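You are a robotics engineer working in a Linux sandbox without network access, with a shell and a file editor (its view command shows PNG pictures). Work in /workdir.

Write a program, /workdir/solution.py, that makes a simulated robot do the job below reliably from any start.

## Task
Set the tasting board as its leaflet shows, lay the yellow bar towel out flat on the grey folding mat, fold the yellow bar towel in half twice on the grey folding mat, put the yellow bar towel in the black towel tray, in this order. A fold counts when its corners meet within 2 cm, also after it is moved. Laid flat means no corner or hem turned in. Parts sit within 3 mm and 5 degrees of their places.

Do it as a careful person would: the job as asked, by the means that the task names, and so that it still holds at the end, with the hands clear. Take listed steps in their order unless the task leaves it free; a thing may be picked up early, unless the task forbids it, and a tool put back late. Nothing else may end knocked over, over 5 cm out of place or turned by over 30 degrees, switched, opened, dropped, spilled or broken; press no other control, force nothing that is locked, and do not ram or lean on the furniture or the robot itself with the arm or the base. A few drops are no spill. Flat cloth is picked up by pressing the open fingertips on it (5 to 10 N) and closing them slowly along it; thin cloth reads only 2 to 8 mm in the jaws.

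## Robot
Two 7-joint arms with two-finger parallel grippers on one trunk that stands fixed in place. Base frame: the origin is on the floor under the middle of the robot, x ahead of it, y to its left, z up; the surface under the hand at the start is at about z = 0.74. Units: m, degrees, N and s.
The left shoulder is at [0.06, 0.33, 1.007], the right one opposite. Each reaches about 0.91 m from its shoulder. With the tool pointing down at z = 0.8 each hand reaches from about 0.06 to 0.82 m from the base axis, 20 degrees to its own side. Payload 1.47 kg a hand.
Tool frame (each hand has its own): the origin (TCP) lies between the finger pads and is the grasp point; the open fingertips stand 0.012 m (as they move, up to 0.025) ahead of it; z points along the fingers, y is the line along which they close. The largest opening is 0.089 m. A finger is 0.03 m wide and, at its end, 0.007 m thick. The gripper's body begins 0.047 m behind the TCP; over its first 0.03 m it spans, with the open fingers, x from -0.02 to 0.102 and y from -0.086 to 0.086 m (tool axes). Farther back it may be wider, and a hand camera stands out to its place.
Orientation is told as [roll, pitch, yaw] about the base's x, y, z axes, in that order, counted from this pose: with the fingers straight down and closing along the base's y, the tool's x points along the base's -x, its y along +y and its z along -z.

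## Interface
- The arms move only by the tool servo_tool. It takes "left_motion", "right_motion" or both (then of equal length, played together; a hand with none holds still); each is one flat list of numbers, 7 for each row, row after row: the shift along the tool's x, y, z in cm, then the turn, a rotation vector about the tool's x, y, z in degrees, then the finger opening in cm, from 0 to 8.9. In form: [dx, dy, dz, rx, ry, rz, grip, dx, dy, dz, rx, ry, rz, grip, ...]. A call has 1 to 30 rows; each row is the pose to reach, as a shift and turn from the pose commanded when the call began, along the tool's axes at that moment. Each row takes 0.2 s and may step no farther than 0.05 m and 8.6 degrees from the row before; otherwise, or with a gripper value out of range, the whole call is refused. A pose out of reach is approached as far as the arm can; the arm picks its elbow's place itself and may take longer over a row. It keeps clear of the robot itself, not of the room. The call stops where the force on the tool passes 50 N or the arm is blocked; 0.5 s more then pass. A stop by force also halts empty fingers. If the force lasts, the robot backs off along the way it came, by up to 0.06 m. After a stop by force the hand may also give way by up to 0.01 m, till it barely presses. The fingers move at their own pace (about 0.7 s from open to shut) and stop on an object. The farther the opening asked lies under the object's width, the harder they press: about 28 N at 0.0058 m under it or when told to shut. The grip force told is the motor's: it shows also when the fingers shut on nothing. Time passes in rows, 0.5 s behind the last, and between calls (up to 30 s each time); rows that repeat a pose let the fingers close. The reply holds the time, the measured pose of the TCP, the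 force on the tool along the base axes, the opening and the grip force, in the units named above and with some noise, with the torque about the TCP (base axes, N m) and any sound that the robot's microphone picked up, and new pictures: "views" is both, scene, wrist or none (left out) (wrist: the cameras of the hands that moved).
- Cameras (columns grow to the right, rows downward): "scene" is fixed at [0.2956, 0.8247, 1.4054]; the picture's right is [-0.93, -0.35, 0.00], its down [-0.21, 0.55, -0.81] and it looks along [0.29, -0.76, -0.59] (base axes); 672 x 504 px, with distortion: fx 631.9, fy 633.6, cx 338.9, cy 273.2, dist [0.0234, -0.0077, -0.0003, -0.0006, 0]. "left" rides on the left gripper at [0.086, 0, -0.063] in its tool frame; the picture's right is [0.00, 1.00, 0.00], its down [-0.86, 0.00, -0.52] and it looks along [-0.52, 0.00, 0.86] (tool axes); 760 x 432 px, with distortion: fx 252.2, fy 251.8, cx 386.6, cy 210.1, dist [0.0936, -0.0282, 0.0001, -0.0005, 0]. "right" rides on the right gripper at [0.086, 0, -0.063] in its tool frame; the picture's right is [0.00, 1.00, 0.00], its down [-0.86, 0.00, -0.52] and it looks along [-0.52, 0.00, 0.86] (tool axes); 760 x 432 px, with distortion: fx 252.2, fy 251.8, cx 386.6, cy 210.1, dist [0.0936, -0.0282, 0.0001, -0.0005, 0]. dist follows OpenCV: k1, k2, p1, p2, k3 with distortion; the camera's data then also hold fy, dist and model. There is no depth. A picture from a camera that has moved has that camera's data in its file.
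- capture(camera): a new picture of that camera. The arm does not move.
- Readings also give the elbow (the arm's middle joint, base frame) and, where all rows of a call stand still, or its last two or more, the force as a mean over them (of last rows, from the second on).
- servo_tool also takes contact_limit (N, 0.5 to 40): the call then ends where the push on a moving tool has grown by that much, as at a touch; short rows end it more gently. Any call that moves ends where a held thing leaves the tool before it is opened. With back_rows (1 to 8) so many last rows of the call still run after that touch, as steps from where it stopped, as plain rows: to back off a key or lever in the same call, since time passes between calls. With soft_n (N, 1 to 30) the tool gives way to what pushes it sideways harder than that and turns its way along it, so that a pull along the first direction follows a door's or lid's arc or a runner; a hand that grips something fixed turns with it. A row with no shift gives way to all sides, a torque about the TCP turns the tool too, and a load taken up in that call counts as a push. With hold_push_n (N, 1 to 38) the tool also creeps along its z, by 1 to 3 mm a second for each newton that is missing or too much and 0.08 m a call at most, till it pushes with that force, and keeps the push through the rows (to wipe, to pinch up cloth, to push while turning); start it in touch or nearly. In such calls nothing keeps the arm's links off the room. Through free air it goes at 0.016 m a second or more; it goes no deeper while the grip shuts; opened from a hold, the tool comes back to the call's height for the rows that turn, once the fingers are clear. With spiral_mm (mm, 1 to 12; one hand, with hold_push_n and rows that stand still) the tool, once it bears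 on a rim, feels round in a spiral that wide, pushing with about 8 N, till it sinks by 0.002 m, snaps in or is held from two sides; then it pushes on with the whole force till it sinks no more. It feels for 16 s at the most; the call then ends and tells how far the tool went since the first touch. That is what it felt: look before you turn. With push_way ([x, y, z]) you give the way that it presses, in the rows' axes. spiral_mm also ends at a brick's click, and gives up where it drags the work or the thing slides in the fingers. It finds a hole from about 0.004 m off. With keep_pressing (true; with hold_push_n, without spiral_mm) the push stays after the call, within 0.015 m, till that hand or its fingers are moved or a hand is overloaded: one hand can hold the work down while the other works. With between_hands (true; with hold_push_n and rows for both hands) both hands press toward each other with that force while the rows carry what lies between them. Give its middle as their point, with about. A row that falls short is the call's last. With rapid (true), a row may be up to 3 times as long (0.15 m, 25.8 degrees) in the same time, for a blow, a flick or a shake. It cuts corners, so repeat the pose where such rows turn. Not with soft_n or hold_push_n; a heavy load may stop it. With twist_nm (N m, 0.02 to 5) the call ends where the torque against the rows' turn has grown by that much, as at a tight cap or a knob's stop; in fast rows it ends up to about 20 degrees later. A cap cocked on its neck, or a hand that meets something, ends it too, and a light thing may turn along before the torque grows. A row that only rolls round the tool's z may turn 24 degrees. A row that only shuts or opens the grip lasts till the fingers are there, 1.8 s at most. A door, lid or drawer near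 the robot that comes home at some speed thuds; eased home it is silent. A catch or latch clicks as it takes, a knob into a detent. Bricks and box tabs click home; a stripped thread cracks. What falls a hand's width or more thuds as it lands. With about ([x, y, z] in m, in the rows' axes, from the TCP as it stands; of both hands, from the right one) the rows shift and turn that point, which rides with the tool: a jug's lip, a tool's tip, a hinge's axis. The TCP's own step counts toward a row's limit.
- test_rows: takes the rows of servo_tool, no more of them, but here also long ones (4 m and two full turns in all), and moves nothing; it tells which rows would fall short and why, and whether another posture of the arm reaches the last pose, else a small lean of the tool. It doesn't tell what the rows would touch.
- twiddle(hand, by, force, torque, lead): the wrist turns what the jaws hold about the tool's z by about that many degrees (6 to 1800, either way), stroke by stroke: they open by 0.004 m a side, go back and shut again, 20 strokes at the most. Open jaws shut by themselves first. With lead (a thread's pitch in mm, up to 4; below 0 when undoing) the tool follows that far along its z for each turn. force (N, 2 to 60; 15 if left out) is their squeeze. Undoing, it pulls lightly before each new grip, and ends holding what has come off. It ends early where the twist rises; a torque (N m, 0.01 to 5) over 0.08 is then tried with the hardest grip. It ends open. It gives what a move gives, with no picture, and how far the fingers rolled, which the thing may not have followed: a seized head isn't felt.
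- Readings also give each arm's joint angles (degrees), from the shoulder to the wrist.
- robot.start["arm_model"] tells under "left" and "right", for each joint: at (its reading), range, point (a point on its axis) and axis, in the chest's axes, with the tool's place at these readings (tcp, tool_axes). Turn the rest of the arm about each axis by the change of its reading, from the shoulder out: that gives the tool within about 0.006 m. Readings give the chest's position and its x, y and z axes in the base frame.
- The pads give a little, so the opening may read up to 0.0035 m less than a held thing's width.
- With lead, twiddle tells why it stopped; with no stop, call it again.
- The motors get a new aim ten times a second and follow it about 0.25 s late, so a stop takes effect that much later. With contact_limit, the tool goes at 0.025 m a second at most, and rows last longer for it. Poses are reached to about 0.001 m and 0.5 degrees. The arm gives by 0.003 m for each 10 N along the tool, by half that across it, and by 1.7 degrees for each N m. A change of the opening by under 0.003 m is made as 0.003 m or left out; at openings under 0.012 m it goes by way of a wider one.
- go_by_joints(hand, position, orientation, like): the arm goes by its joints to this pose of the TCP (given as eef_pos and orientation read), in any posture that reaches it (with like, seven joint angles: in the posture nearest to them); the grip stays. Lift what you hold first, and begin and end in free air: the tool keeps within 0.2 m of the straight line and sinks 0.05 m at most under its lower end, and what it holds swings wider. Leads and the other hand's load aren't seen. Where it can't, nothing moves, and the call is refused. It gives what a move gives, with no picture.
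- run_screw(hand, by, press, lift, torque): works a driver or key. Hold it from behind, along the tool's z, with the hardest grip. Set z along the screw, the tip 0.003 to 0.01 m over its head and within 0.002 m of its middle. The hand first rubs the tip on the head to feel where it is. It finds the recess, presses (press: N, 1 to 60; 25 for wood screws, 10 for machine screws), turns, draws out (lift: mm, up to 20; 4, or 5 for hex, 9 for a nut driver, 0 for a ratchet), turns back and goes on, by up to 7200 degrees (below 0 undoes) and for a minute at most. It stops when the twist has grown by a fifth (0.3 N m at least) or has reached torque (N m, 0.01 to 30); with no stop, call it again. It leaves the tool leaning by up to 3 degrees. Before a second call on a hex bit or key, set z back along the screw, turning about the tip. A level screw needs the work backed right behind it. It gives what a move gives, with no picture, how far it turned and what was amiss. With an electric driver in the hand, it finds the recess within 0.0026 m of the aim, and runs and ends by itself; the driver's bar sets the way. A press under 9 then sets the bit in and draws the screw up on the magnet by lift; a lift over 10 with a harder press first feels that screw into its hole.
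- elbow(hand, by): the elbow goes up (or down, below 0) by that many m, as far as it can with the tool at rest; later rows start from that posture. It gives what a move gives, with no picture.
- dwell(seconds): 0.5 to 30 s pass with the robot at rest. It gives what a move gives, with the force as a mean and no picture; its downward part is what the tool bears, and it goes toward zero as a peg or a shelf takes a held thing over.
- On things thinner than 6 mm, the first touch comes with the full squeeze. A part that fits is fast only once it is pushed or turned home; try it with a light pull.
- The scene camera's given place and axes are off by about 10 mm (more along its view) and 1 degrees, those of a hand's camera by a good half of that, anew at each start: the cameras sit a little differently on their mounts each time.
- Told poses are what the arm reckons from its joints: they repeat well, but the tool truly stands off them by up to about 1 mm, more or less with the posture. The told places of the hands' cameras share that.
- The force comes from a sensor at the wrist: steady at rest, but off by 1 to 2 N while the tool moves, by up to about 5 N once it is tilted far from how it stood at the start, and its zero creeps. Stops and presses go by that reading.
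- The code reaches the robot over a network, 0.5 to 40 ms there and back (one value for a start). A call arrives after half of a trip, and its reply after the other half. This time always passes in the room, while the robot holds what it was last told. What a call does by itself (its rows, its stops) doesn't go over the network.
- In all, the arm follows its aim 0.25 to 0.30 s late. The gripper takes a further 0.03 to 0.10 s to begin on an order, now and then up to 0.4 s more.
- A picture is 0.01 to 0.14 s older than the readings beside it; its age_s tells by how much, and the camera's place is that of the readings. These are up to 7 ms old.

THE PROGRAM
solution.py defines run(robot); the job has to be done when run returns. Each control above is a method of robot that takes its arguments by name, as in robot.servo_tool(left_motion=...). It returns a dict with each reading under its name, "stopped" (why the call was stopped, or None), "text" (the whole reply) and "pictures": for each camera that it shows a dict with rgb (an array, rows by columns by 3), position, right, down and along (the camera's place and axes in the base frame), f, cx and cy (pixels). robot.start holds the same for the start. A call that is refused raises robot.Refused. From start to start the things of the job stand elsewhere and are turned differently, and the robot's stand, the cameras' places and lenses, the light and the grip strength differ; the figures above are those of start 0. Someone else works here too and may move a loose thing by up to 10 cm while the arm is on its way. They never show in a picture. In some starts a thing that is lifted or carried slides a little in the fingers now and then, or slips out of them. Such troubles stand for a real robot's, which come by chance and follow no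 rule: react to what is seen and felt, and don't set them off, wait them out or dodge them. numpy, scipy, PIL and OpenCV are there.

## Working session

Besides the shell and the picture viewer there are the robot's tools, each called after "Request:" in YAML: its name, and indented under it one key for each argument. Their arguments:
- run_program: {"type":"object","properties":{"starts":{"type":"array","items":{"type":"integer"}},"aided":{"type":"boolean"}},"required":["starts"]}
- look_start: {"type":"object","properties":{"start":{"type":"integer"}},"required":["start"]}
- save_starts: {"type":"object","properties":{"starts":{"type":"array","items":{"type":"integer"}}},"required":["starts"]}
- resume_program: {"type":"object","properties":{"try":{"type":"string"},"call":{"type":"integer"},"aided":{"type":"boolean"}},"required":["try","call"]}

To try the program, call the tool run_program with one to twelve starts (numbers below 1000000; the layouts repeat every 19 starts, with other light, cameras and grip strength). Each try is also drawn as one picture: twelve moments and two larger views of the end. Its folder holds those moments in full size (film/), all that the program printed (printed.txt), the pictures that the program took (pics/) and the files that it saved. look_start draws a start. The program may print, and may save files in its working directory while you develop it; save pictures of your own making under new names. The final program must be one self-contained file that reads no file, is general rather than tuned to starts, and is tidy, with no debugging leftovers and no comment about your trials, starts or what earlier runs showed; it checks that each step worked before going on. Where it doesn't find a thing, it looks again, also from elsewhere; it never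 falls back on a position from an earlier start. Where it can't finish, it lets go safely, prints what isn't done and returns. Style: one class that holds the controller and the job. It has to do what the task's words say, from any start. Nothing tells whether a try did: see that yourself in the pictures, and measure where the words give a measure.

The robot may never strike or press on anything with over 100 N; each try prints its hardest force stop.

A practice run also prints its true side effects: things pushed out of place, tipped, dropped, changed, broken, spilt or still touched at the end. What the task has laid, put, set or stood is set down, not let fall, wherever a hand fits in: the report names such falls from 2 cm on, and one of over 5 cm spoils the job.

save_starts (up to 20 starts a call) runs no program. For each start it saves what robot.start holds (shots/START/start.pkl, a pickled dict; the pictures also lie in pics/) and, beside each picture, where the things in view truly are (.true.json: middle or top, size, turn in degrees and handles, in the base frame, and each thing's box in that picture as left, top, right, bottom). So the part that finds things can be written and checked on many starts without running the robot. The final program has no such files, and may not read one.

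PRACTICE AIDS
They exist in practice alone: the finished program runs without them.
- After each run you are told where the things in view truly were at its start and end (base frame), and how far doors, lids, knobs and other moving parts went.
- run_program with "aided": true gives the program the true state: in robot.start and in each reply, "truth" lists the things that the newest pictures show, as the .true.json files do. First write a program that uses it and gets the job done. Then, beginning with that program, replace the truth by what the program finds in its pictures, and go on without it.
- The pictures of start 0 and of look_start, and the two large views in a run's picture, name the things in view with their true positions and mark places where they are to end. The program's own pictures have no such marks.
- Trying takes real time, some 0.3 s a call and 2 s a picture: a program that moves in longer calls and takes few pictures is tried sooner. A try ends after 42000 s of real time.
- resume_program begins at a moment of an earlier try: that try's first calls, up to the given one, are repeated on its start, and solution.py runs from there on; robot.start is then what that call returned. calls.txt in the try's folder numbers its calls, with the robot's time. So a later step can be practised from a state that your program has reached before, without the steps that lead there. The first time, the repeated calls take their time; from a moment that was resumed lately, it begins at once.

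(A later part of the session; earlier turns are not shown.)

```bash
cd /workdir; ls; cat dev/dbg.py; cat dev/x.py; cat tmp/x.sh; cat tmp/mk.sh; cat solution.py
```

```text
dev
pics
runs
shots
solution.py
src
start0
tmp
"Records every call so that a try can be replayed offline."
import pickle, numpy as np, os, glob, traceback, time
np.set_printoptions(precision=3,suppress=True,linewidth=220)
def log(*a):
    with open('log.txt','a') as f: print(*[round(x,3) if isinstance(x,float) else x for x in a],file=f)
class Rec:
    def __init__(s,r):
        s.r=r; s.Refused=r.Refused; s.start=r.start; s.n=0; os.makedirs('rec',exist_ok=True); s.save('start',{},r.start)
    job=None
    def save(s,name,kw,out):
        pickle.dump((name,kw,dict(out)),open('rec/%04d_%s.pkl'%(s.n,name),'wb'))
        if s.job and name=='capture': pickle.dump({k:v for k,v in s.job.__dict__.items() if k not in('robot','reading')},open('rec/state_%04d.pkl'%s.n,'wb'))
        s.n+=1
    def __getattr__(s,name):
        def f(**kw):
            out=getattr(s.r,name)(**kw); s.save(name,kw,out)
            if name=='capture':
                t=[t for t in out.get('truth') or [] if 'towel' in t['name'] and 'own_corners' in t]
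                if t:
                    c=np.array(t[0]['own_corners']); d=[np.linalg.norm(c[a]-c[b]) for a,b in ((0,1),(3,2),(0,3),(1,2),(0,2),(1,3))]
                    t=[str(np.round(c*1000).astype(int).tolist()).replace(' ',''),'top',int(t[0]['top_z']*1000),'open',t[0]['lies_open'],'d',*[int(x*1000) for x in d]]
                log('#%d look'%(s.n-1),kw['camera'],*t)
            elif name=='servo_tool':
                ex=[l for l in out['text'].split('\n') if ':' not in l or len(l)>110]
                if ex and 'as much as was asked' not in ex[0] and 'contact_limit' not in kw: log('#%d !!'%(s.n-1),str(ex)[:300])
            elif name=='test_rows' and 'short' in out['text']: log('#%d test'%(s.n-1),out['text'].replace('\n',' ')[:400])
            return out
        return f
def launch(robot,step=None):
    src=''.join(open(f).read() for f in sorted(glob.glob('/workdir/src/*.py'))); open('main.py','w').write(src)
    g={}; exec(compile(src,'main.py','exec'),g); g['Job'].note=lambda s,*a:log('  t%.0f'%s.reading['time_s'],*a); g['print']=lambda *a:(log('PRINT',*a),print(*a))
    try:
        r=Rec(robot); j=r.job=g['Job'](r)
        if step: step(j,g)
        else: j.run()
    except Exception: log(traceback.format_exc()); raise
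def trial(robot,text):
    "Run the text with src and dev/x.py in its namespace; j is the job."
    def step(j,g):
        g.update(j=j,log=log); exec(compile(open('/workdir/dev/x.py').read(),'x.py','exec'),g); exec(compile(text,'trial','exec'),g)
    launch(robot,step)
# helpers for aided experiments
KNOWN={}
def T(tag='',cam='scene'):
    out=j.robot.r.capture(camera=cam); j.robot.save('capture',{'camera':cam},out)
    for t in out['truth']: KNOWN[t['name']]=t
    t=KNOWN['yellow bar towel']; c=np.array(t['own_corners'])
    d=[norm(c[a]-c[b]) for a,b in ((0,1),(3,2),(0,3),(1,2),(0,2),(1,3))]
    log('#%d %s'%(j.robot.n-1,tag),str(np.round(c*1000).astype(int).tolist()).replace(' ',''),'top',int(t['top_z']*1000),'open',t['lies_open'],'d',*[int(x*1000) for x in d],'w %.1f %.1f'%(j.width(LEFT)*1000,j.width(RIGHT)*1000))
    return c
def gather(spots,span,force):
    "symmetric pinch; spots: hand -> (xy,yaw)"
    P=lambda h,up:aim(spots[h][0],TABLE+tip_length(span)+up,spots[h][1])
    j.move({h:[P(h,.06),P(h,.02)] for h in spots},grip=span)
    for h in spots: j.feel(h,P(h,-.01),2)
    ups={h:round((j.pose(h)[2]-P(h,0)[2])*1000,1) for h in spots}
    widths=span,*np.linspace(span,.013,int(span/.007)),0,0,0
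    j.play({h:[(j.told[h].copy(),w) for w in widths] for h in spots},hold_push_n=force)
    j.move({h:[j.shifted(h,up=.008)] for h in spots},rest=1)
    log('  gather',ups,{h:round(j.width(h)*1000,1) for h in spots})
import glob,os
def pick(first,options):
    "the option for this run, by the number of run folders"
    n=max(int(os.path.basename(d)[:3]) for d in glob.glob('/workdir/runs/[0-9]*'))
    if not os.path.basename(os.getcwd()).startswith('%03d'%n): n+=1
    P=options[(n-first)%len(options)]; log('P',n,P); return P
AWAY={LEFT:aim((.22,.62),1.0,200),RIGHT:REST[RIGHT]}
def ends(c):
    o=np.argsort(c[:,1]); r=c[o[:2],:2].mean(0); l=c[o[2:],:2].mean(0); way=heading(l-r); return l,r,way,unit(way),unit(way+90)
def letgo(hands,w=.035):
    j.move({h:[j.told[h]] for h in hands},grip=w,rest=4)
    j.move({h:[j.shifted(h,up=.08)] for h in hands},pace=.02)
def fold1(c,mat,span=.05,force=6,off=0.,lean=0,inset=.022):
    l,r,way,u,n=ends(c)
    sp={LEFT:(l-inset*u+off*n,way),RIGHT:(r+inset*u+off*n,way-180)}
    j.travel({h:aim(sp[h][0],.86,sp[h][1]) for h in HANDS},clear=.93)
    gather(sp,span,force)
    h=.136-span/2; mid=(l+r)/2; half=norm(l-r)/2-inset
    def st(hand,a,up,le=0): return aim((mat[0]-a,mid[1]+SIDE[hand]*half),.766+up,90*SIDE[hand],(le,0))
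    j.move({k:[j.shifted(k,up=h+.01),st(k,-.11,h+.035)] for k in HANDS},pace=.02,rest=3)
    T('hang1')
    j.move({k:[st(k,-.10,h+.025),st(k,0,h-.02),st(k,.085,.03,lean),st(k,.11,.005,lean)] for k in HANDS},pace=.02,rest=1)
    letgo(HANDS,.03)
    j.travel(AWAY)
    return T('fold1')
def crease(c,inset=.118,force=6):
    l,r,way,u,n=ends(c)
    for k in (.045,.105,.165):
        sp={LEFT:l-k*u+inset*n,RIGHT:r+(.21-k)*u+inset*n}
        j.travel({h:aim(sp[h],.80,way+90 if h==LEFT else way-270) for h in HANDS},clear=.8 if k>.05 else .93,grip=.022)
        for h in HANDS: j.feel(h,aim(sp[h],.75,j.told[h][3]),force)
        j.move({h:[j.shifted(h,up=.04)] for h in HANDS},pace=.02)
    j.travel(AWAY)
    return T('creased')
def fold2(c,mat,inset=.06,span=.056,force=8,off=0.,lean=0,sg=1):
    l,r,way,u,n=ends(c)
    m=(l+r)/2+inset*n+off*u; yaw=way-270
    j.travel({RIGHT:aim(m,.86,yaw)},clear=.9)
    gather({RIGHT:(m,yaw)},span,force)
    h=.205-span/2
    def st(a,up,le=0): return aim((mat[0]-.02,mat[1]+sg*a),.766+up,-180,(0,-le*sg))
    j.go(RIGHT,j.shifted(RIGHT,up=h+.02),st(-.19,h+.045),pace=.02,rest=3)
    T('hang2')
    j.go(RIGHT,st(-.18,h+.035),st(-.03,h-.02),st(.11,.035,lean),st(.14,.008,lean),pace=.02,rest=1)
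    T('laid2')
    letgo([RIGHT])
    j.travel(AWAY)
    return T('fold2')
def stow(c,tray,depth=.052,force=8,sg=1,lean=0):
    cen=np.array(KNOWN['yellow bar towel']['centre'][:2]); k=np.array(KNOWN['yellow bar towel']['corners'])[:,:2]
    k=k[np.argsort(k[:,1])]; edge=k[2:].mean(0); way=heading(k[:2].mean(0)-edge)
    yaw=way+(270 if sg>0 else 90)
    j.travel({LEFT:aim(edge,.88,yaw)})
    j.pinch(LEFT,edge,way,yaw,depth,force)
    T('pinched3')
    h=.18
    def st(a,up,le=0): return aim((tray[0],tray[1]+sg*a),.766+up,180,(0,-le*sg))
    j.go(LEFT,j.shifted(LEFT,.05*unit(way),.08),j.shifted(LEFT,.1*unit(way),h+.03),j.shifted(LEFT,.1*unit(way),h+.12),aim((tray[0]-.1,tray[1]-sg*.2),.766+h+.12,180),st(-.2,h+.04),pace=.02,rest=3)
    T('hang3')
    j.go(LEFT,st(-.15,h+.015),st(-.04,h-.035),st(.055,.04,lean),st(.08,.014,lean),pace=.02,rest=1)
    T('laid3')
    letgo([LEFT])
    j.travel(AWAY)
    return T('tray')
def ungather(hand,span,force=4):
    j.feel(hand,j.shifted(hand,up=-.03),2)
    j.play({hand:[(j.told[hand].copy(),w) for w in (*np.linspace(.013,span,int(span/.007)),span)]},hold_push_n=force)
    j.go(hand,j.shifted(hand,up=.04),pace=.02)
def iron(hand,at,way,yaw,stroke=.06,force=5,hover=.012,back=.04):
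    "closed fingers slide up to 'at', press, and the leading one irons outward"
    u=unit(way); F=lambda d,up,w=0:aim(at+d*u,TABLE+tip_length(w)+up,yaw)
    j.go(hand,F(-back,.06),grip=0,rest=2)
    j.go(hand,F(-back,hover),pace=.02); j.go(hand,F(0,hover),pace=.01)
    j.feel(hand,F(0,-.01),2); up=j.pose(hand)[2]-F(0,0)[2]
    ws=0,*np.linspace(.013,stroke,int(stroke/.008)),stroke
    j.play({hand:[(F(w/2,up,w),w) for w in ws]},hold_push_n=force)
    j.go(hand,j.shifted(hand,up=.06),pace=.02)
    log('  iron up %.1f'%(up*1000))
def flip2(c,inset=.06,depth=.048,force=7,apex=.12,delta=0,cam=RIGHT):
    l,r,way,u,n=ends(c)
    o=np.argsort(c[:,1]); r=r-u*((r-c[o[0],:2])@u)*0.5
    edge=r+inset*n; yaw=way-270
    j.travel({RIGHT:aim(edge,.86,yaw)},clear=.9)
    j.pinch(RIGHT,edge,way,yaw,depth,force)
    T('pinched2',cam)
    at=l+inset*n-(depth-delta)*u
    j.go(RIGHT,*j.arch(RIGHT,at,yaw,apex,.014),pace=.02)
    j.feel(RIGHT,j.shifted(RIGHT,up=-.03),2.5)
    T('laid2',cam)
    p=j.told[RIGHT].copy()
    j.play({RIGHT:[(p+(*(w/2*u),0,0,0,0),w) for w in (.013,.025,.037,.05,.05)]})
    T('opened2',cam)
    j.go(RIGHT,j.shifted(RIGHT,-.012*u,.004),j.shifted(RIGHT,-.018*u,.06),pace=.015)
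    T('free2',cam)
    iron(RIGHT,at-.008*u,way,yaw)
    T('ironed2',cam)
    j.travel(AWAY)
    return T('fold2')
def stow2(c,tray,inset=.055,depth=.06,force=8):
    k=np.array(KNOWN['yellow bar towel']['corners'])[:,:2]
    k=k[np.argsort(k[:,1])]; way=heading(k[:2].mean(0)-k[2:].mean(0)); u=unit(way)
    edge=c[:,:2].mean(0)-inset*unit(way+90); edge=edge+u*((c[:,:2]-edge)@u).min()
    yaw=way+270
    j.travel({LEFT:aim(edge,.88,yaw)})
    j.pinch(LEFT,edge,way,yaw,depth,force)
    T('pinched3',LEFT)
    h=.205-depth
    def st(a,up): return aim((tray[0],tray[1]+a),.766+up,180)
    j.go(LEFT,j.shifted(LEFT,.02*u,.06),j.shifted(LEFT,.03*u,h+.04),j.shifted(LEFT,.0*u,h+.12),aim((tray[0]-.1,tray[1]-.2),.766+h+.12,180),st(-.18,h+.05),pace=.02,rest=3)
    T('hang3')
    j.go(LEFT,st(-.14,h+.02),st(-.06,h-.03),st(.025,.04),st(.05,.018),pace=.02,rest=1)
    T('laid3',LEFT)
    p=j.told[LEFT].copy()
    j.play({LEFT:[(p+(0,w/2,0,0,0,0),w) for w in (.013,.025,.037,.05,.06,.06,.06)]})
    j.go(LEFT,j.shifted(LEFT,up=.08),pace=.02)
    T('free3',LEFT)
    j.travel(AWAY)
    return T('tray')
import pickle
def restore(run,idx):
    "take over what the job knew at a capture of an earlier try"
    j.__dict__.update(pickle.load(open('/workdir/runs/%s/rec/state_%04d.pkl'%(run,idx),'rb')))
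def stow3(chart,depth=.05,force=6,inset=.062,sg=-1,lean=0):
    self=j
    def station(past, up,le=0):
        way = 90 + wrap(heading(self.tray[:2, 1]) - 90, 180)
        p=reaching(aim(self.tray[:2, 3] + sg*past * unit(way), 0.766 + up, way + 90)); p[5]-=sg*le; return p
    def reaching(pose):
        way = pose[:2] - SHOULDER[LEFT]
        lean = np.clip(260 * (norm(way) - REACH + 0.015 + 0.25 * max(pose[2] - 0.9, 0)), 0, 40)
        return aim(pose, pose[2], pose[3], lean * unit(heading(way)))
    corner = self.quad(chart)[2]
    self.take_end(LEFT, corner, depth, force, 0.003, .016, inset)
    T('pinched',LEFT)
    drop=.175
    back = unit(corner['long'])
    around = aim((self.board[0, 3] + 0.12, self.board_end() - 0.03), 0.88 + drop, 180)
    self.sweep({LEFT: [self.shifted(LEFT, 0.02 * back, 0.06), self.shifted(LEFT, 0.1 * back, drop + 0.0),
                       self.shifted(LEFT, 0.1 * back, drop + 0.11), reaching(around), station(-0.18, drop + 0.11),station(-0.18, drop + 0.06)]}, pace=0.02, rest=3)
    T('hang')
    slope = (-0.18, drop + 0.05), (-0.13, drop + 0.02), (-0.05, drop - 0.035,lean/2), (0.05, 0.04,lean), (0.075, 0.018,lean)
    self.sweep({LEFT: [station(*knot) for knot in slope]}, pace=0.02, rest=1)
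    T('laid',LEFT)
    self.release({LEFT: self.told[LEFT][3] - 90*sg}, 0.04)
    self.look_down(LEFT, self.tray[:2, 3], 1.0)
def press(hand,xy,yaw,force,width=0,z0=.80,hold=0):
    j.go(hand,aim(j.told[hand],max(z0,j.told[hand][2]),j.told[hand][3]),aim(xy,z0,yaw),pace=.03,grip=width)
    j.feel(hand,aim(xy,.755,yaw),force)
    z=j.pose(hand)[2]-tip_length(width)
    if hold: j.robot.dwell(seconds=hold)
    j.go(hand,aim(xy,z0,yaw),pace=.02,rest=2); return round(z*1000,1)
START=int(os.getcwd().split('start')[-1]) if 'start' in os.getcwd() else 0
def quick():
    "to the flat towel, without setting the board"
    j.travel({RIGHT: REST[RIGHT]}); j.survey([]); j.make_room=lambda:None; j.prepare(); del j.make_room
    return j.lay_out()
def fold2x(chart,inset,depth,more=0.,force=7,side=.006):
    self=j
    def over(edge):
        return aim(edge - side * unit(goal['short']) + (depth + 0.009 - more) * unit(goal['long']), 0.782, goal['long'] - 90)
    _, goal, corner, _ = self.quad(chart)
    self.take_end(RIGHT, corner, depth, force, 0.0015, .006, inset)
    T('pinched2',RIGHT)
    start, end = self.told[RIGHT], over(goal['tip'] + inset * unit(goal['short']))
    arch = (0.04, 0.02), (0.35, 0.1), (0.5, 0.112), (0.65, 0.1), (0.93, 0.03), (1, 0.004)
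    self.sweep({RIGHT: [start + share * (end - start) + (0, 0, up, 0, 0, 0) for share, up in arch]}, pace=0.02)
    edge = self.end(self.see_close(RIGHT, 0.005), goal, inset)
    self.go(RIGHT, over(edge), pace=0.005)
    self.feel(RIGHT, self.shifted(RIGHT, up=-0.03), 2.5)
    self.release({RIGHT: goal['long'] + 180})
def stowx(chart,inset,depth,force=8):
    self=j
    def station(past, up):
        way = 90 + wrap(heading(self.tray[:2, 1]) - 90, 180)
        return reaching(aim(self.tray[:2, 3] + past * unit(way)+(.0675-inset)*unit(way-90), 0.766 + up, way + 90))
    def reaching(pose):
        way = pose[:2] - SHOULDER[LEFT]
        lean = np.clip(260 * (norm(way) - REACH + 0.015 + 0.25 * max(pose[2] - 0.9, 0)), 0, 40)
        return aim(pose, pose[2], pose[3], lean * unit(heading(way)))
    corner = self.quad(chart)[1]
    drop = LENGTH / 2 - self.take_end(LEFT, corner, depth, force, 0.0015,.006,inset)
    T('pinched3',LEFT)
    back = unit(corner['long'])
    around = aim((self.board[0, 3] + 0.12, self.board_end() - 0.03), 0.88 + drop, 180)
    self.sweep({LEFT: [self.shifted(LEFT, 0.02 * back, 0.06), self.shifted(LEFT, 0.03 * back, drop + 0.04),
                       self.shifted(LEFT, 0.03 * back, drop + 0.11), reaching(around), station(-0.18, drop + 0.06)]}, pace=0.02, rest=3)
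    T('hang3',LEFT)
    slope = (-0.18, drop + 0.05), (-0.14, drop + 0.02), (-0.06, drop - 0.03), (drop-.125, 0.04), (drop-.1, 0.018)
    self.sweep({LEFT: [station(*knot) for knot in slope]}, pace=0.02, rest=1)
    self.release({LEFT: self.told[LEFT][3] - 90}, depth)
    self.look_down(LEFT, self.tray[:2, 3], 1.0)
# x.sh < trial text : makes solution.py
cd /workdir; { printf "import sys; sys.path.insert(0,'/workdir/dev')\nimport dbg  # %s\nTEXT=r'''\n" "$(cat src/*.py dev/x.py | md5sum | cut -c1-8)"; cat; printf "'''\ndef run(robot): dbg.trial(robot,TEXT)\n"; } > solution.py
# stub that runs src/ with recording; the checksum tells versions apart
cd /workdir; cat src/*.py > /tmp/m.py; python -m pyflakes /tmp/m.py 2>/dev/null; python -c "exec(open('/tmp/m.py').read())" || exit 1
printf "import sys; sys.path.insert(0,'/workdir/dev')\nimport dbg  # %s\ndef run(robot): dbg.launch(robot)\n" "$(md5sum < /tmp/m.py | cut -c1-8)" > solution.py
import sys; sys.path.insert(0,'/workdir/dev')
import dbg  # 6da0c0e8
TEXT=r'''
S=[327,329,332,333,324,325,326,334,337,339,340,341]
P=[(.055,.040,0,.085,.042),(.055,.048,.005,.055,.048),(.07,.040,0,.035,.042),(.07,.048,0,.035,.048),(.085,.040,0,.035,.042),(.085,.048,0,.04,.048),
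(.055,.040,.005,.055,.042),(.04,.040,0,.085,.048),(.07,.040,.005,.07,.042),(.07,.048,.005,.07,.048),(.085,.040,.005,.055,.042),(.04,.048,0,.08,.042)][S.index(START)]
log('P',P)
chart=quick()
j.fold_lengthwise(chart)
chart = j.see_towel(j.towel_place() - (0.06, 0), 0.006)
j.note('FOLD1', j.misfit(chart, BREADTH / 2, LENGTH) * 1000)
fold2x(chart,*P[:3])
chart = j.see_towel(chart['middle'] + (0, 0.1), 0.01)
j.note('FOLD2', j.misfit(chart, BREADTH / 2, LENGTH / 2) * 1000)
stowx(chart,*P[3:])
j.note('TRAY')
'''
def run(robot): dbg.trial(robot,TEXT)
```

```bash
cd /workdir; wc -l src/*; cat src/60_towel.py src/90_run.py
```

```text
  108 src/00_head.py
  114 src/10_things.py
  126 src/20_arms.py
  256 src/30_see.py
  345 src/40_board.py
  166 src/50_cloth.py
  423 src/60_towel.py
   12 src/90_run.py
 1550 total

    # ------------------------------------------------------------------ handling cloth

    def holds(self, hand):
        return self.grip[hand] == 0 and self.width(hand) > 0.0008

    def clear_way(self, hand):
        self.travel({other: REST[other] for other in HANDS if other != hand})

    def hover(self, spots, width, clear=0.93):
        """Bring hands over their (place, yaw), at a height for a close look."""
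        if not self.travel({hand: aim(xy, 0.86, yaw) for hand, (xy, yaw) in spots.items()}, clear, width):
            raise Mishap('a hand does not reach the towel')

    def touch_down(self, spots, width):
        """Set the fingertips of each hand on the cloth at its (place, yaw)."""
        def fingers(hand, up):
            return aim(spots[hand][0], TABLE + tip_length(width) + up, spots[hand][1])

        self.move({hand: [fingers(hand, 0.06), fingers(hand, 0.025)] for hand in spots}, grip=width)
        for hand in spots:
            if norm(self.pose(hand)[:2] - spots[hand][0]) > 0.005 or not self.feel(hand, fingers(hand, -0.01), 2):
                raise Mishap('a hand does not reach the towel')

    def work_fingers(self, outward, widths, **options):
        """Take the fingers through some openings. Toward a hand's heading, only the finger on that side moves."""
        self.play({hand: [(self.shifted(hand, (0, 0) if way is None else (width - widths[0]) / 2 * unit(way)), width)
                          for width in widths] for hand, way in outward.items()}, **options)

    def gather(self, spots, span, force, outward=None):
        """Press the open fingertips on the cloth and close them slowly along it."""
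        self.touch_down(spots, span)
        self.work_fingers(dict.fromkeys(spots, outward), (span, *np.linspace(span, 0.013, int(span / 0.007)), 0, 0, 0),
                          hold_push_n=force)
        self.move({hand: [self.shifted(hand, up=0.008)] for hand in spots}, rest=1)
        self.note('gather', [round(self.width(hand) * 1000, 1) for hand in spots])
        return min(map(self.width, spots))

    def pinch(self, hand, edge, inward, yaw, depth, force):
        """Pin the cloth with one fingertip, that deep inside an edge, and sweep the edge up to it with the other."""
        span = depth + 0.01
        return self.gather({hand: (edge + (depth - span / 2) * unit(inward), yaw)}, span, force, inward + 180)

    def release(self, outward, span=0.05):
        """Open toward each hand's heading, so that the pinched cloth springs flat, and rise."""
        self.work_fingers(outward, (0, *np.linspace(0.013, span, 4), span, span))
        self.move({hand: [self.shifted(hand, up=0.08)] for hand in outward}, pace=0.02)

    def sweep(self, ways, **options):
        """Move hands that hold the towel. If one loses it they go on; False once neither has it."""
        for _ in range(3):
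            if self.move(ways, **options) or not any(map(self.holds, ways)):
                break
            lead = next(iter(ways))
            last = np.argmin([norm(pose[:3] - self.told[lead][:3]) for pose in ways[lead]])
            ways = {hand: way[min(last + 1, len(way) - 1):] for hand, way in ways.items()}
        return any(map(self.holds, ways))

    def let_go(self):
        """Set down whatever the hands hold, and draw them back."""
        for hand in HANDS:
            if self.holds(hand) or (self.held and hand == LEFT):
                self.go(hand, aim(self.told[hand], max(min(self.told[hand][2], 0.87), 0.78), self.told[hand][3]), pace=0.02)
                self.feel(hand, aim(self.told[hand], 0.76, self.told[hand][3]), 2)
                self.go(hand, grip=0.06, rest=4)
        self.held = None
        self.travel(REST)

    # ------------------------------------------------------------------ laying the towel out

    def board_end(self):
        """How far to the right the board reaches."""
        return carry(self.board, rectangle(0.1275, 0.0525, 0))[:, 1].min()

    def towel_place(self):
        """The middle of the open towel's place on the mat, clear of the board."""
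        x, y = self.mat[:2, 3]
        return vec(x, np.clip(self.board_end() - 0.235, y - 0.038, y))

    def make_room(self):
        """Nudge the board to the left, by less than 5 cm, if it covers the towel's place on the mat."""
        shift = min(self.mat[1, 3] + 0.225 - self.board_end(), 0.044)
        if shift < 0.03:
            return
        way = 90 + wrap(heading(self.board[:2, 0]) - 90, 180)
        end = self.board[:2, 3] - 0.1275 * unit(way)

        def fingers(past, z):
            return aim(end + (past - 0.02) * unit(way), z, way, 20 * unit(way))

        self.travel({**REST, LEFT: fingers(-0.03, 0.88)}, grip=0.06)
        if self.fit_board([self.look(LEFT)], slide=4):
            end = self.board[:2, 3] - 0.1275 * unit(way)
            self.go(LEFT, fingers(-0.015, TABLE + 0.0285), pace=0.02)
            self.feel(LEFT, fingers(shift, TABLE + 0.0285), 15)
            self.go(LEFT, fingers(-0.015, 0.79), fingers(-0.015, 0.9))
        self.set_board()

    def has_room(self, hand, xy, spare=0.0):
        """Whether the hand can pinch at this place, clear of the tray and the board."""
        gaps = [(abs(carry(np.linalg.inv(pose), (*xy, TABLE))[:2]) - half).max()
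                for pose, half in ((self.tray, (0.12, 0.155)), (self.board, (0.14, 0.08)))]
        return min(gaps) > 0 and 0.17 < norm(xy - SHOULDER[hand]) < REACH + spare and xy[0] > self.mat[0, 3] - 0.19

    def pair_plan(self, pair):
        """How to lift the towel by two corners, and what that is worth.

        The plan names the hem between them, the hand that goes first, how far it draws the other corner
        into reach, the hand that still falls short if any, and each hand's first and last yaw.
        """
        line = pair[LEFT]['tip'] - pair[RIGHT]['tip']
        swing = wrap(90 - heading(line))
        arms = [np.linspace(SHOULDER[hand], pair[hand]['tip'], 20) for hand in HANDS]
        worth = pair[LEFT]['score'] * pair[RIGHT]['score'] * (1 - abs(swing) / 900) * (abs(swing) < 125)
        worth *= ramp(norm(arms[0][:, None] - arms[1], axis=2).min(), 0.08, 0.14)
        for hem, length, gain in (('long', LENGTH, 3), ('short', BREADTH, 1.2)):
            if all(corner['score'] > 0.4 and abs(wrap(corner[hem] - heading(-SIDE[hand] * line))) < 20
                   for hand, corner in pair.items()):
                worth *= gain if abs(norm(line) - length) < 0.06 else 0.5
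        worth *= 0.5 if norm(line) > LENGTH + 0.03 else 1
        hem = 'long' if norm(line) > 0.3 else 'short'
        first, second = sorted(HANDS, key=lambda hand: pair[hand]['tip'][0])
        draws = np.outer(np.arange(0, 0.09 if norm(line) > 0.25 else 0.01, 0.01), SIDE[first] * unit(heading(line)))
        far = norm(pair[second]['tip'] + draws - SHOULDER[second], axis=1)
        draw = draws[np.maximum(far, REACH - 0.004).argmin()]
        short = first if norm(pair[first]['tip'] - SHOULDER[first]) > REACH else second if far.min() > REACH else None
        yaws = {}
        for hand, corner in pair.items():
            easy = easy_yaw(hand, corner['tip'])
            bend = 90 * np.sign(wrap(corner[hem] - diagonal(corner)))
            turn = swing + wrap(-135 * SIDE[hand] - diagonal(corner) - bend - swing)
            last = min(vec(225, 45)[:1 + (hem == 'long')] * SIDE[hand], key=lambda last: abs(last - turn - easy))
            yaws[hand] = last - turn, last
            worth *= (abs(last - turn - easy) < 160) * (0.93 if bend * SIDE[hand] > 0 else 1)
        return {'worth': worth * (0.8 if short else 1), 'pair': pair, 'hem': hem, 'order': (first, second),
                'draw': draw, 'short': short, 'yaws': yaws}

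    def take_corner(self, hand, corner, yaw, slack=0.03):
        """Pinch a corner, after a close look that finds it within some slack of its place."""
        inward = diagonal(corner)
        for depth in (0.036, 0.042):
            self.hover({hand: (corner['tip'] + 0.012 * unit(inward), yaw)}, depth + 0.01, clear=0.93 * (depth < 0.04))
            chart = self.see_close(hand)
            tips = [self.tip(chart, corner['tip'], inward, slack + 0.02)]
            if corner['on top']:
                tips = [seen['tip'] for seen in self.corners(chart) if abs(wrap(seen['long'] - corner['long'])) < 30]
            tips = [tip for tip in tips if norm(tip - corner['tip']) < slack]
            self.note('corner', hand, corner['tip'], tips)
            if not tips:
                break
            if self.pinch(hand, tips[0], inward, yaw, depth, 5) > 0.0016:
                return
            self.release({hand: inward + 180})
        raise Mishap('a corner of the towel is missed')

    def take_pair(self, plan):
        """Pinch a corner with each hand. The first one makes way for the second, or draws it into reach."""
        pair, (first, second) = plan['pair'], plan['order']
        line = pair[first]['tip'] - pair[second]['tip']
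        away = unit(heading(line))
        self.clear_way(first)
        self.take_corner(first, pair[first], plan['yaws'][first][0])
        taken = self.shifted(first)
        if norm(line) < 0.25:
            self.go(first, aim(taken[:2] + 0.02 * away, 0.78, taken[3], -30 * away))
        else:
            self.go(first, self.shifted(first, plan['draw'], 0.015), pace=0.015)
        try:
            self.take_corner(second, {**pair[second], 'tip': pair[second]['tip'] + plan['draw']},
                             plan['yaws'][second][0], 0.03 + 0.7 * norm(plan['draw']))
        except Mishap:
            self.travel({second: REST[second]})
            self.go(first, taken, pace=0.015)
            self.release({first: diagonal(pair[first]) + 180})
            raise

    def tauten(self, hang, gap):
        """Draw the hands apart till the hem between them pulls. Returns the gap at which it is just slack."""
        def pull():
            return (self.reading['right_force'][1] - self.reading['left_force'][1]) / 2

        slack = pull()
        while gap < LENGTH + 0.03 and all(map(self.holds, HANDS)) and pull() - slack < 0.7:
            gap += 0.006
            self.move({hand: [hang(hand, gap)] for hand in HANDS}, rest=2)
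        self.note('taut', gap, pull() - slack)
        return gap - 0.002 - 0.002 * np.clip(pull() - slack, 0, 4)

    def spread(self, yaws, hem):
        """Lift the towel by what the hands hold till it hangs free, and draw it down flat toward the robot."""
        def station(hand, gap, share):
            """A hand's pose on the slope, from 1 at its top to 0 at its end."""
            x, y = self.towel_place()
            if hem == 'long':
                drop, lean, end = 0.255, 28, (x - 0.11, y)
            else:
                drop, lean, end = 0.38, 60, (max(0.28, x - 0.15), min(y + 0.05, -0.13))
            back, up, lean = (np.interp(share, (0, 0.1, 0.8, 0.95, 1), values) for values in (
                (0, 0.03, drop - 0.025, drop + 0.06, drop + 0.06), (0.008, 0.025, drop - 0.035, drop + 0.01, drop + 0.03),
                (0, 0, 0.9 * lean, lean, lean)))
            inward = 12 * (hem == 'short') * min(1, 5 * up)
            return aim(vec(*end) + (back, SIDE[hand] * gap / 2), 0.766 + up, yaws[hand], (lean, -SIDE[hand] * inward))

        def lift(hand, share, rise):
            start, end = self.told[hand], station(hand, gap, 1)
            pose = start + (end - start) * (share, share, rise, share, rise, share)
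            if len(yaws) == 2:
                line = self.told[LEFT][:2] - self.told[RIGHT][:2]
                turned = unit(heading(line) + share * wrap(90 - heading(line))) * (norm(line) + share * (gap - norm(line)))
                pose[:2] += SIDE[hand] / 2 * (turned - (1 - share) * line - share * vec(0, gap))
            return pose

        gap = 0.2 if hem == 'short' else min(norm(self.told[LEFT][:2] - self.told[RIGHT][:2]), 0.35)
        course = (0, 0.2), (0.15, 0.65), (0.4, 0.85), (0.7, 0.95), (1, 1)
        if not self.sweep({hand: [lift(hand, *knot) for knot in course] for hand in yaws}, pace=0.03, rest=4):
            return
        if all(map(self.holds, HANDS)):
            gap = self.tauten(lambda hand, gap: station(hand, gap, 1), gap)
            hem = 'long' if gap > 0.32 else 'short'
        if self.sweep({hand: [station(hand, gap, share) for share in (1, 0.95, 0.8, 0.1, 0)] for hand in yaws}, pace=0.03):
            self.release({hand: 135 * SIDE[hand] for hand in yaws if self.holds(hand)})

    def inside(self, chart, hand):
        """The places well inside the outline that a hand can work at; any in its reach if none is clear of things."""
        depth = ndimage.distance_transform_edt(chart['cloth']) * CELL
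        places = self.places(depth > min(0.035, 0.7 * depth.max()))[::10]
        places = places[norm(places - SHOULDER[hand], axis=1) < REACH]
        roomy = [self.has_room(hand, place) for place in places]
        return places[roomy] if any(roomy) else places

    def shove(self, chart, hand, tip):
        """Press the open fingertips on the towel, and slide it as it lies till a corner is in the hand's reach."""
        way = heading(SHOULDER[hand] - tip)
        shift = (norm(SHOULDER[hand] - tip) - REACH + 0.015) * unit(way)
        xy = min(self.inside(chart, hand), key=lambda place: norm(place - tip - 0.06 * unit(way)), default=None)
        if xy is None:
            return self.fetch(chart)
        spot = {hand: (xy, easy_yaw(hand, xy) + wrap(way - easy_yaw(hand, xy), 180))}
        self.clear_way(hand)
        self.hover(spot, 0.06)
        self.touch_down(spot, 0.06)
        self.play(self.steps({hand: [self.told[hand], self.shifted(hand, shift)]}, pace=0.008), hold_push_n=6)
        self.go(hand, self.shifted(hand, up=0.08), pace=0.02)
        self.laid_corners = [corner + shift for corner in self.laid_corners]

    def fetch(self, chart):
        """Pick the towel up anywhere with one hand, and draw it out on the mat."""
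        hand = LEFT if chart['middle'][1] > 0 else RIGHT
        places = self.inside(chart, hand)
        if not len(places):
            raise RuntimeError('the towel is out of reach')
        spot = {hand: (places[self.dice.integers(len(places))], 225 * SIDE[hand])}
        self.clear_way(hand)
        self.hover(spot, 0.05)
        self.gather(spot, 0.05, 6)
        self.spread({hand: 225 * SIDE[hand]}, 'short')

    def stroke(self, corner):
        """Stroke a curled corner outward with shut fingers, and press it down."""
        def fingers(depth, up):
            return aim(corner['tip'] + depth * unit(inward), TABLE + tip_length(0) + up, yaw)

        inward = diagonal(corner)
        hand = LEFT if corner['tip'][1] > self.mat[1, 3] else RIGHT
        yaw = easy_yaw(hand, corner['tip']) + wrap(inward + 90 - easy_yaw(hand, corner['tip']), 180)
        self.travel({**REST, hand: fingers(0.045, 0.06)}, grip=0)
        self.go(hand, fingers(0.045, 0.006), pace=0.02)
        self.go(hand, fingers(0.002, 0.006), pace=0.006)
        self.feel(hand, fingers(0.002, -0.01), 5)
        self.go(hand, self.shifted(hand, up=0.06), pace=0.02)

    def lies_open(self, chart, slack):
        """Whether the whole towel lies along the mat and on it."""
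        tips = np.array([(*corner['tip'], TABLE) for corner in self.quad(chart)])
        beyond = abs(carry(np.linalg.inv(self.mat), tips)[:, :2]) - (0.17, 0.245)
        return abs(self.misfit(chart, BREADTH, LENGTH)).max() < slack and beyond.max() < 0.012

    def open_further(self, chart, chance):
        """Take one step toward the open towel; chance is how much the choice of corners is left to the dice."""
        corners = self.likely_corners(chart)
        self.note('corners', [(c['tip'], round(float(c['score']), 2)) for c in corners[:6]])
        pairs = [dict(zip(HANDS, two)) for two in itertools.permutations(corners, 2)]
        plans = [self.pair_plan(pair) for pair in pairs
                 if all(self.has_room(hand, corner['tip'], 0.07) for hand, corner in pair.items())]
        plan = max(plans, key=lambda plan: plan['worth'] * (1 - chance * self.dice.random()), default={'worth': 0})
        if plan['worth'] < 0.05:
            self.note('fetch')
            return self.fetch(chart)
        self.note('pair', {k: v for k, v in plan.items() if k != 'pair'}, [c['tip'] for c in plan['pair'].values()])
        if plan['short']:
            return self.shove(chart, plan['short'], plan['pair'][plan['short']]['tip'])
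        self.take_pair(plan)
        self.spread({hand: plan['yaws'][hand][1] for hand in HANDS}, plan['hem'])
        self.laid_corners = [self.told[hand][:2] for hand in HANDS if plan['pair'][hand]['score'] > 0.6]

    def lay_out(self):
        """Lay the towel out flat on the mat and return its chart."""
        strokes = 0
        for turn in itertools.count():
            chart = self.see_towel(self.towel_place() + (0.12, 0.03))
            curled = [corner for corner in self.quad(chart) if corner['blunt'] > 0.0035]
            self.note('flat?', 'blunt', vec(*[c['blunt'] for c in self.quad(chart)]) * 1000, 'misfit', self.misfit(chart, BREADTH, LENGTH) * 1000)
            if self.lies_open(chart, 0.015) and not curled:
                return chart
            if turn == 8:
                raise RuntimeError('the towel does not lie flat')
            try:
                if self.lies_open(chart, 0.035) and curled and strokes < 2:
                    strokes += 1
                    for corner in curled:
                        self.stroke(corner)
                else:
                    strokes = 0
                    self.open_further(chart, 0.8 * ramp(turn, 3, 8))
            except Mishap as error:
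                self.note('mishap', error)
                self.let_go()

    # ------------------------------------------------------------------ folding and stowing

    def fold_lengthwise(self, chart):
        """Lift the towel's long middle line at both ends, and draw the hanging halves down together."""
        def station(hand, back, up):
            return aim(self.towel_place() + (back, SIDE[hand] * gap / 2), 0.766 + up, 90 * SIDE[hand])

        corners = self.quad(chart)
        ends = {LEFT: corners[:2], RIGHT: corners[2:]}
        middles = {hand: (one['tip'] + other['tip']) / 2 for hand, (one, other) in ends.items()}
        way = heading(middles[LEFT] - middles[RIGHT])

        def spots():
            return {hand: (middles[hand] - 0.022 * SIDE[hand] * unit(way), way - 90 + 90 * SIDE[hand]) for hand in HANDS}

        self.hover(spots(), OPEN)
        for hand in HANDS:
            close = self.see_close(hand)
            middles[hand] = np.mean([self.end(close, corner, BREADTH / 2) for corner in ends[hand]], 0)
        self.note('middles', middles)
        if self.gather(spots(), 0.05, 6) < 0.0016:
            self.release(dict.fromkeys(HANDS))
            raise Mishap('the middle of the towel is missed')
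        gap = norm(self.told[LEFT][:2] - self.told[RIGHT][:2])
        self.sweep({hand: [self.shifted(hand, up=0.12), station(hand, 0.11, 0.146)] for hand in HANDS}, pace=0.02, rest=3)
        slope = (0.1, 0.136), (0, 0.09), (-0.085, 0.03), (-0.11, 0.005)
        self.sweep({hand: [station(hand, *knot) for knot in slope] for hand in HANDS}, pace=0.02, rest=1)
        self.release(dict.fromkeys(HANDS), 0.03)

    def take_end(self, hand, corner, depth, force, least, height=0.006, inset=0.055):
        """Pinch all layers of the folded towel at the short edge beside its hems' corner."""
        inward = corner['long']
        yaw = 180 * SIDE[hand] + wrap(inward + 90, 180)
        self.clear_way(hand)
        for more in (0, 0.005):
            self.hover({hand: (corner['tip'] + inset * unit(corner['short']) + 0.02 * unit(inward), yaw)}, depth + 0.01)
            edge = self.end(self.see_close(hand, height), corner, inset)
            self.note('end', edge)
            if self.pinch(hand, edge, inward, yaw, depth + more, force) > least:
                return depth + more
            self.feel(hand, self.shifted(hand, up=-0.02), 2.5)
            self.release({hand: inward + 180}, depth)
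        raise Mishap('not all layers of the towel are caught')

    def fold_across(self, chart):
        """With the right hand, turn the right end of the halved towel over onto the left one."""
        def over(edge):
            return aim(edge - 0.006 * unit(goal['short']) + (depth + 0.009) * unit(goal['long']), 0.782, goal['long'] - 90)

        _, goal, corner, _ = self.quad(chart)
        depth = self.take_end(RIGHT, corner, 0.048, 7, 0.003)
        start, end = self.told[RIGHT], over(goal['tip'] + 0.055 * unit(goal['short']))
        arch = (0.04, 0.02), (0.35, 0.1), (0.5, 0.112), (0.65, 0.1), (0.93, 0.03), (1, 0.004)
        if not self.sweep({RIGHT: [start + share * (end - start) + (0, 0, up, 0, 0, 0) for share, up in arch]}, pace=0.02):
            raise Mishap('the towel has slipped out')
        edge = self.end(self.see_close(RIGHT, 0.005), goal, 0.055)
        self.note('landing', edge, (over(edge) - end)[:2] * 1000)
        self.go(RIGHT, over(edge), pace=0.005)
        self.feel(RIGHT, self.shifted(RIGHT, up=-0.03), 2.5)
        self.release({RIGHT: goal['long'] + 180})

    def stow(self, chart):
        """Take the folded towel by its hems, carry it around the board and draw it down into the tray."""
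        def station(past, up):
            way = 90 + wrap(heading(self.tray[:2, 1]) - 90, 180)
            return reaching(aim(self.tray[:2, 3] + past * unit(way), 0.766 + up, way + 90))

        def reaching(pose):
            way = pose[:2] - SHOULDER[LEFT]
            lean = np.clip(260 * (norm(way) - REACH + 0.015 + 0.25 * max(pose[2] - 0.9, 0)), 0, 40)
            return aim(pose, pose[2], pose[3], lean * unit(heading(way)))

        corner = self.quad(chart)[1]
        self.see_tray([self.look_down(LEFT, self.tray[:2, 3])])
        drop = LENGTH / 2 - self.take_end(LEFT, corner, 0.06, 8, 0.0062)
        back = unit(corner['long'])
        around = aim((self.board[0, 3] + 0.12, self.board_end() - 0.03), 0.88 + drop, 180)
        self.sweep({LEFT: [self.shifted(LEFT, 0.02 * back, 0.06), self.shifted(LEFT, 0.03 * back, drop + 0.04),
                           self.shifted(LEFT, 0.03 * back, drop + 0.11), reaching(around), station(-0.18, drop + 0.06)]},
                   pace=0.02, rest=3)
        self.note('tray seen', self.see_tray([self.look(LEFT)]), self.tray[:2, 3])
        slope = (-0.18, drop + 0.05), (-0.14, drop + 0.02), (-0.06, drop - 0.03), (0.02, 0.04), (0.045, 0.018)
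        if not self.sweep({LEFT: [station(*knot) for knot in slope]}, pace=0.02, rest=1):
            raise Mishap('the towel has slipped out')
        self.release({LEFT: self.told[LEFT][3] - 90}, 0.06)

    def prepare(self):
        self.make_room()
        for shift in (0, 0.1, -0.1):
            if self.see_tray([self.look_down(LEFT, self.mat[:2, 3] + (0.25, 0.45 + shift))]):
                break
        self.calibrate_right()

    def do_towel(self):
        chart = self.lay_out()
        self.fold_lengthwise(chart)
        chart = self.see_towel(self.towel_place() - (0.06, 0), 0.006)
        self.note('FOLD1', self.misfit(chart, BREADTH / 2, LENGTH) * 1000)
        self.fold_across(chart)
        chart = self.see_towel(chart['middle'] + (0, 0.1), 0.01)
        self.note('FOLD2', self.misfit(chart, BREADTH / 2, LENGTH / 2) * 1000)
        self.stow(chart)
        chart = self.chart(self.look_down(LEFT, self.tray[:2, 3], 1.0), 0.014)
        self.note('TRAY', self.misfit(chart, BREADTH / 2, LENGTH / 2) * 1000)
        self.travel(REST)
    def run(self):
        try:
            self.travel({RIGHT: REST[RIGHT]})
            self.set_board()
            self.prepare()
            self.do_towel()
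        except RuntimeError as error:
            print('Not done:', error)


def run(robot):
    Job(robot).run()
```

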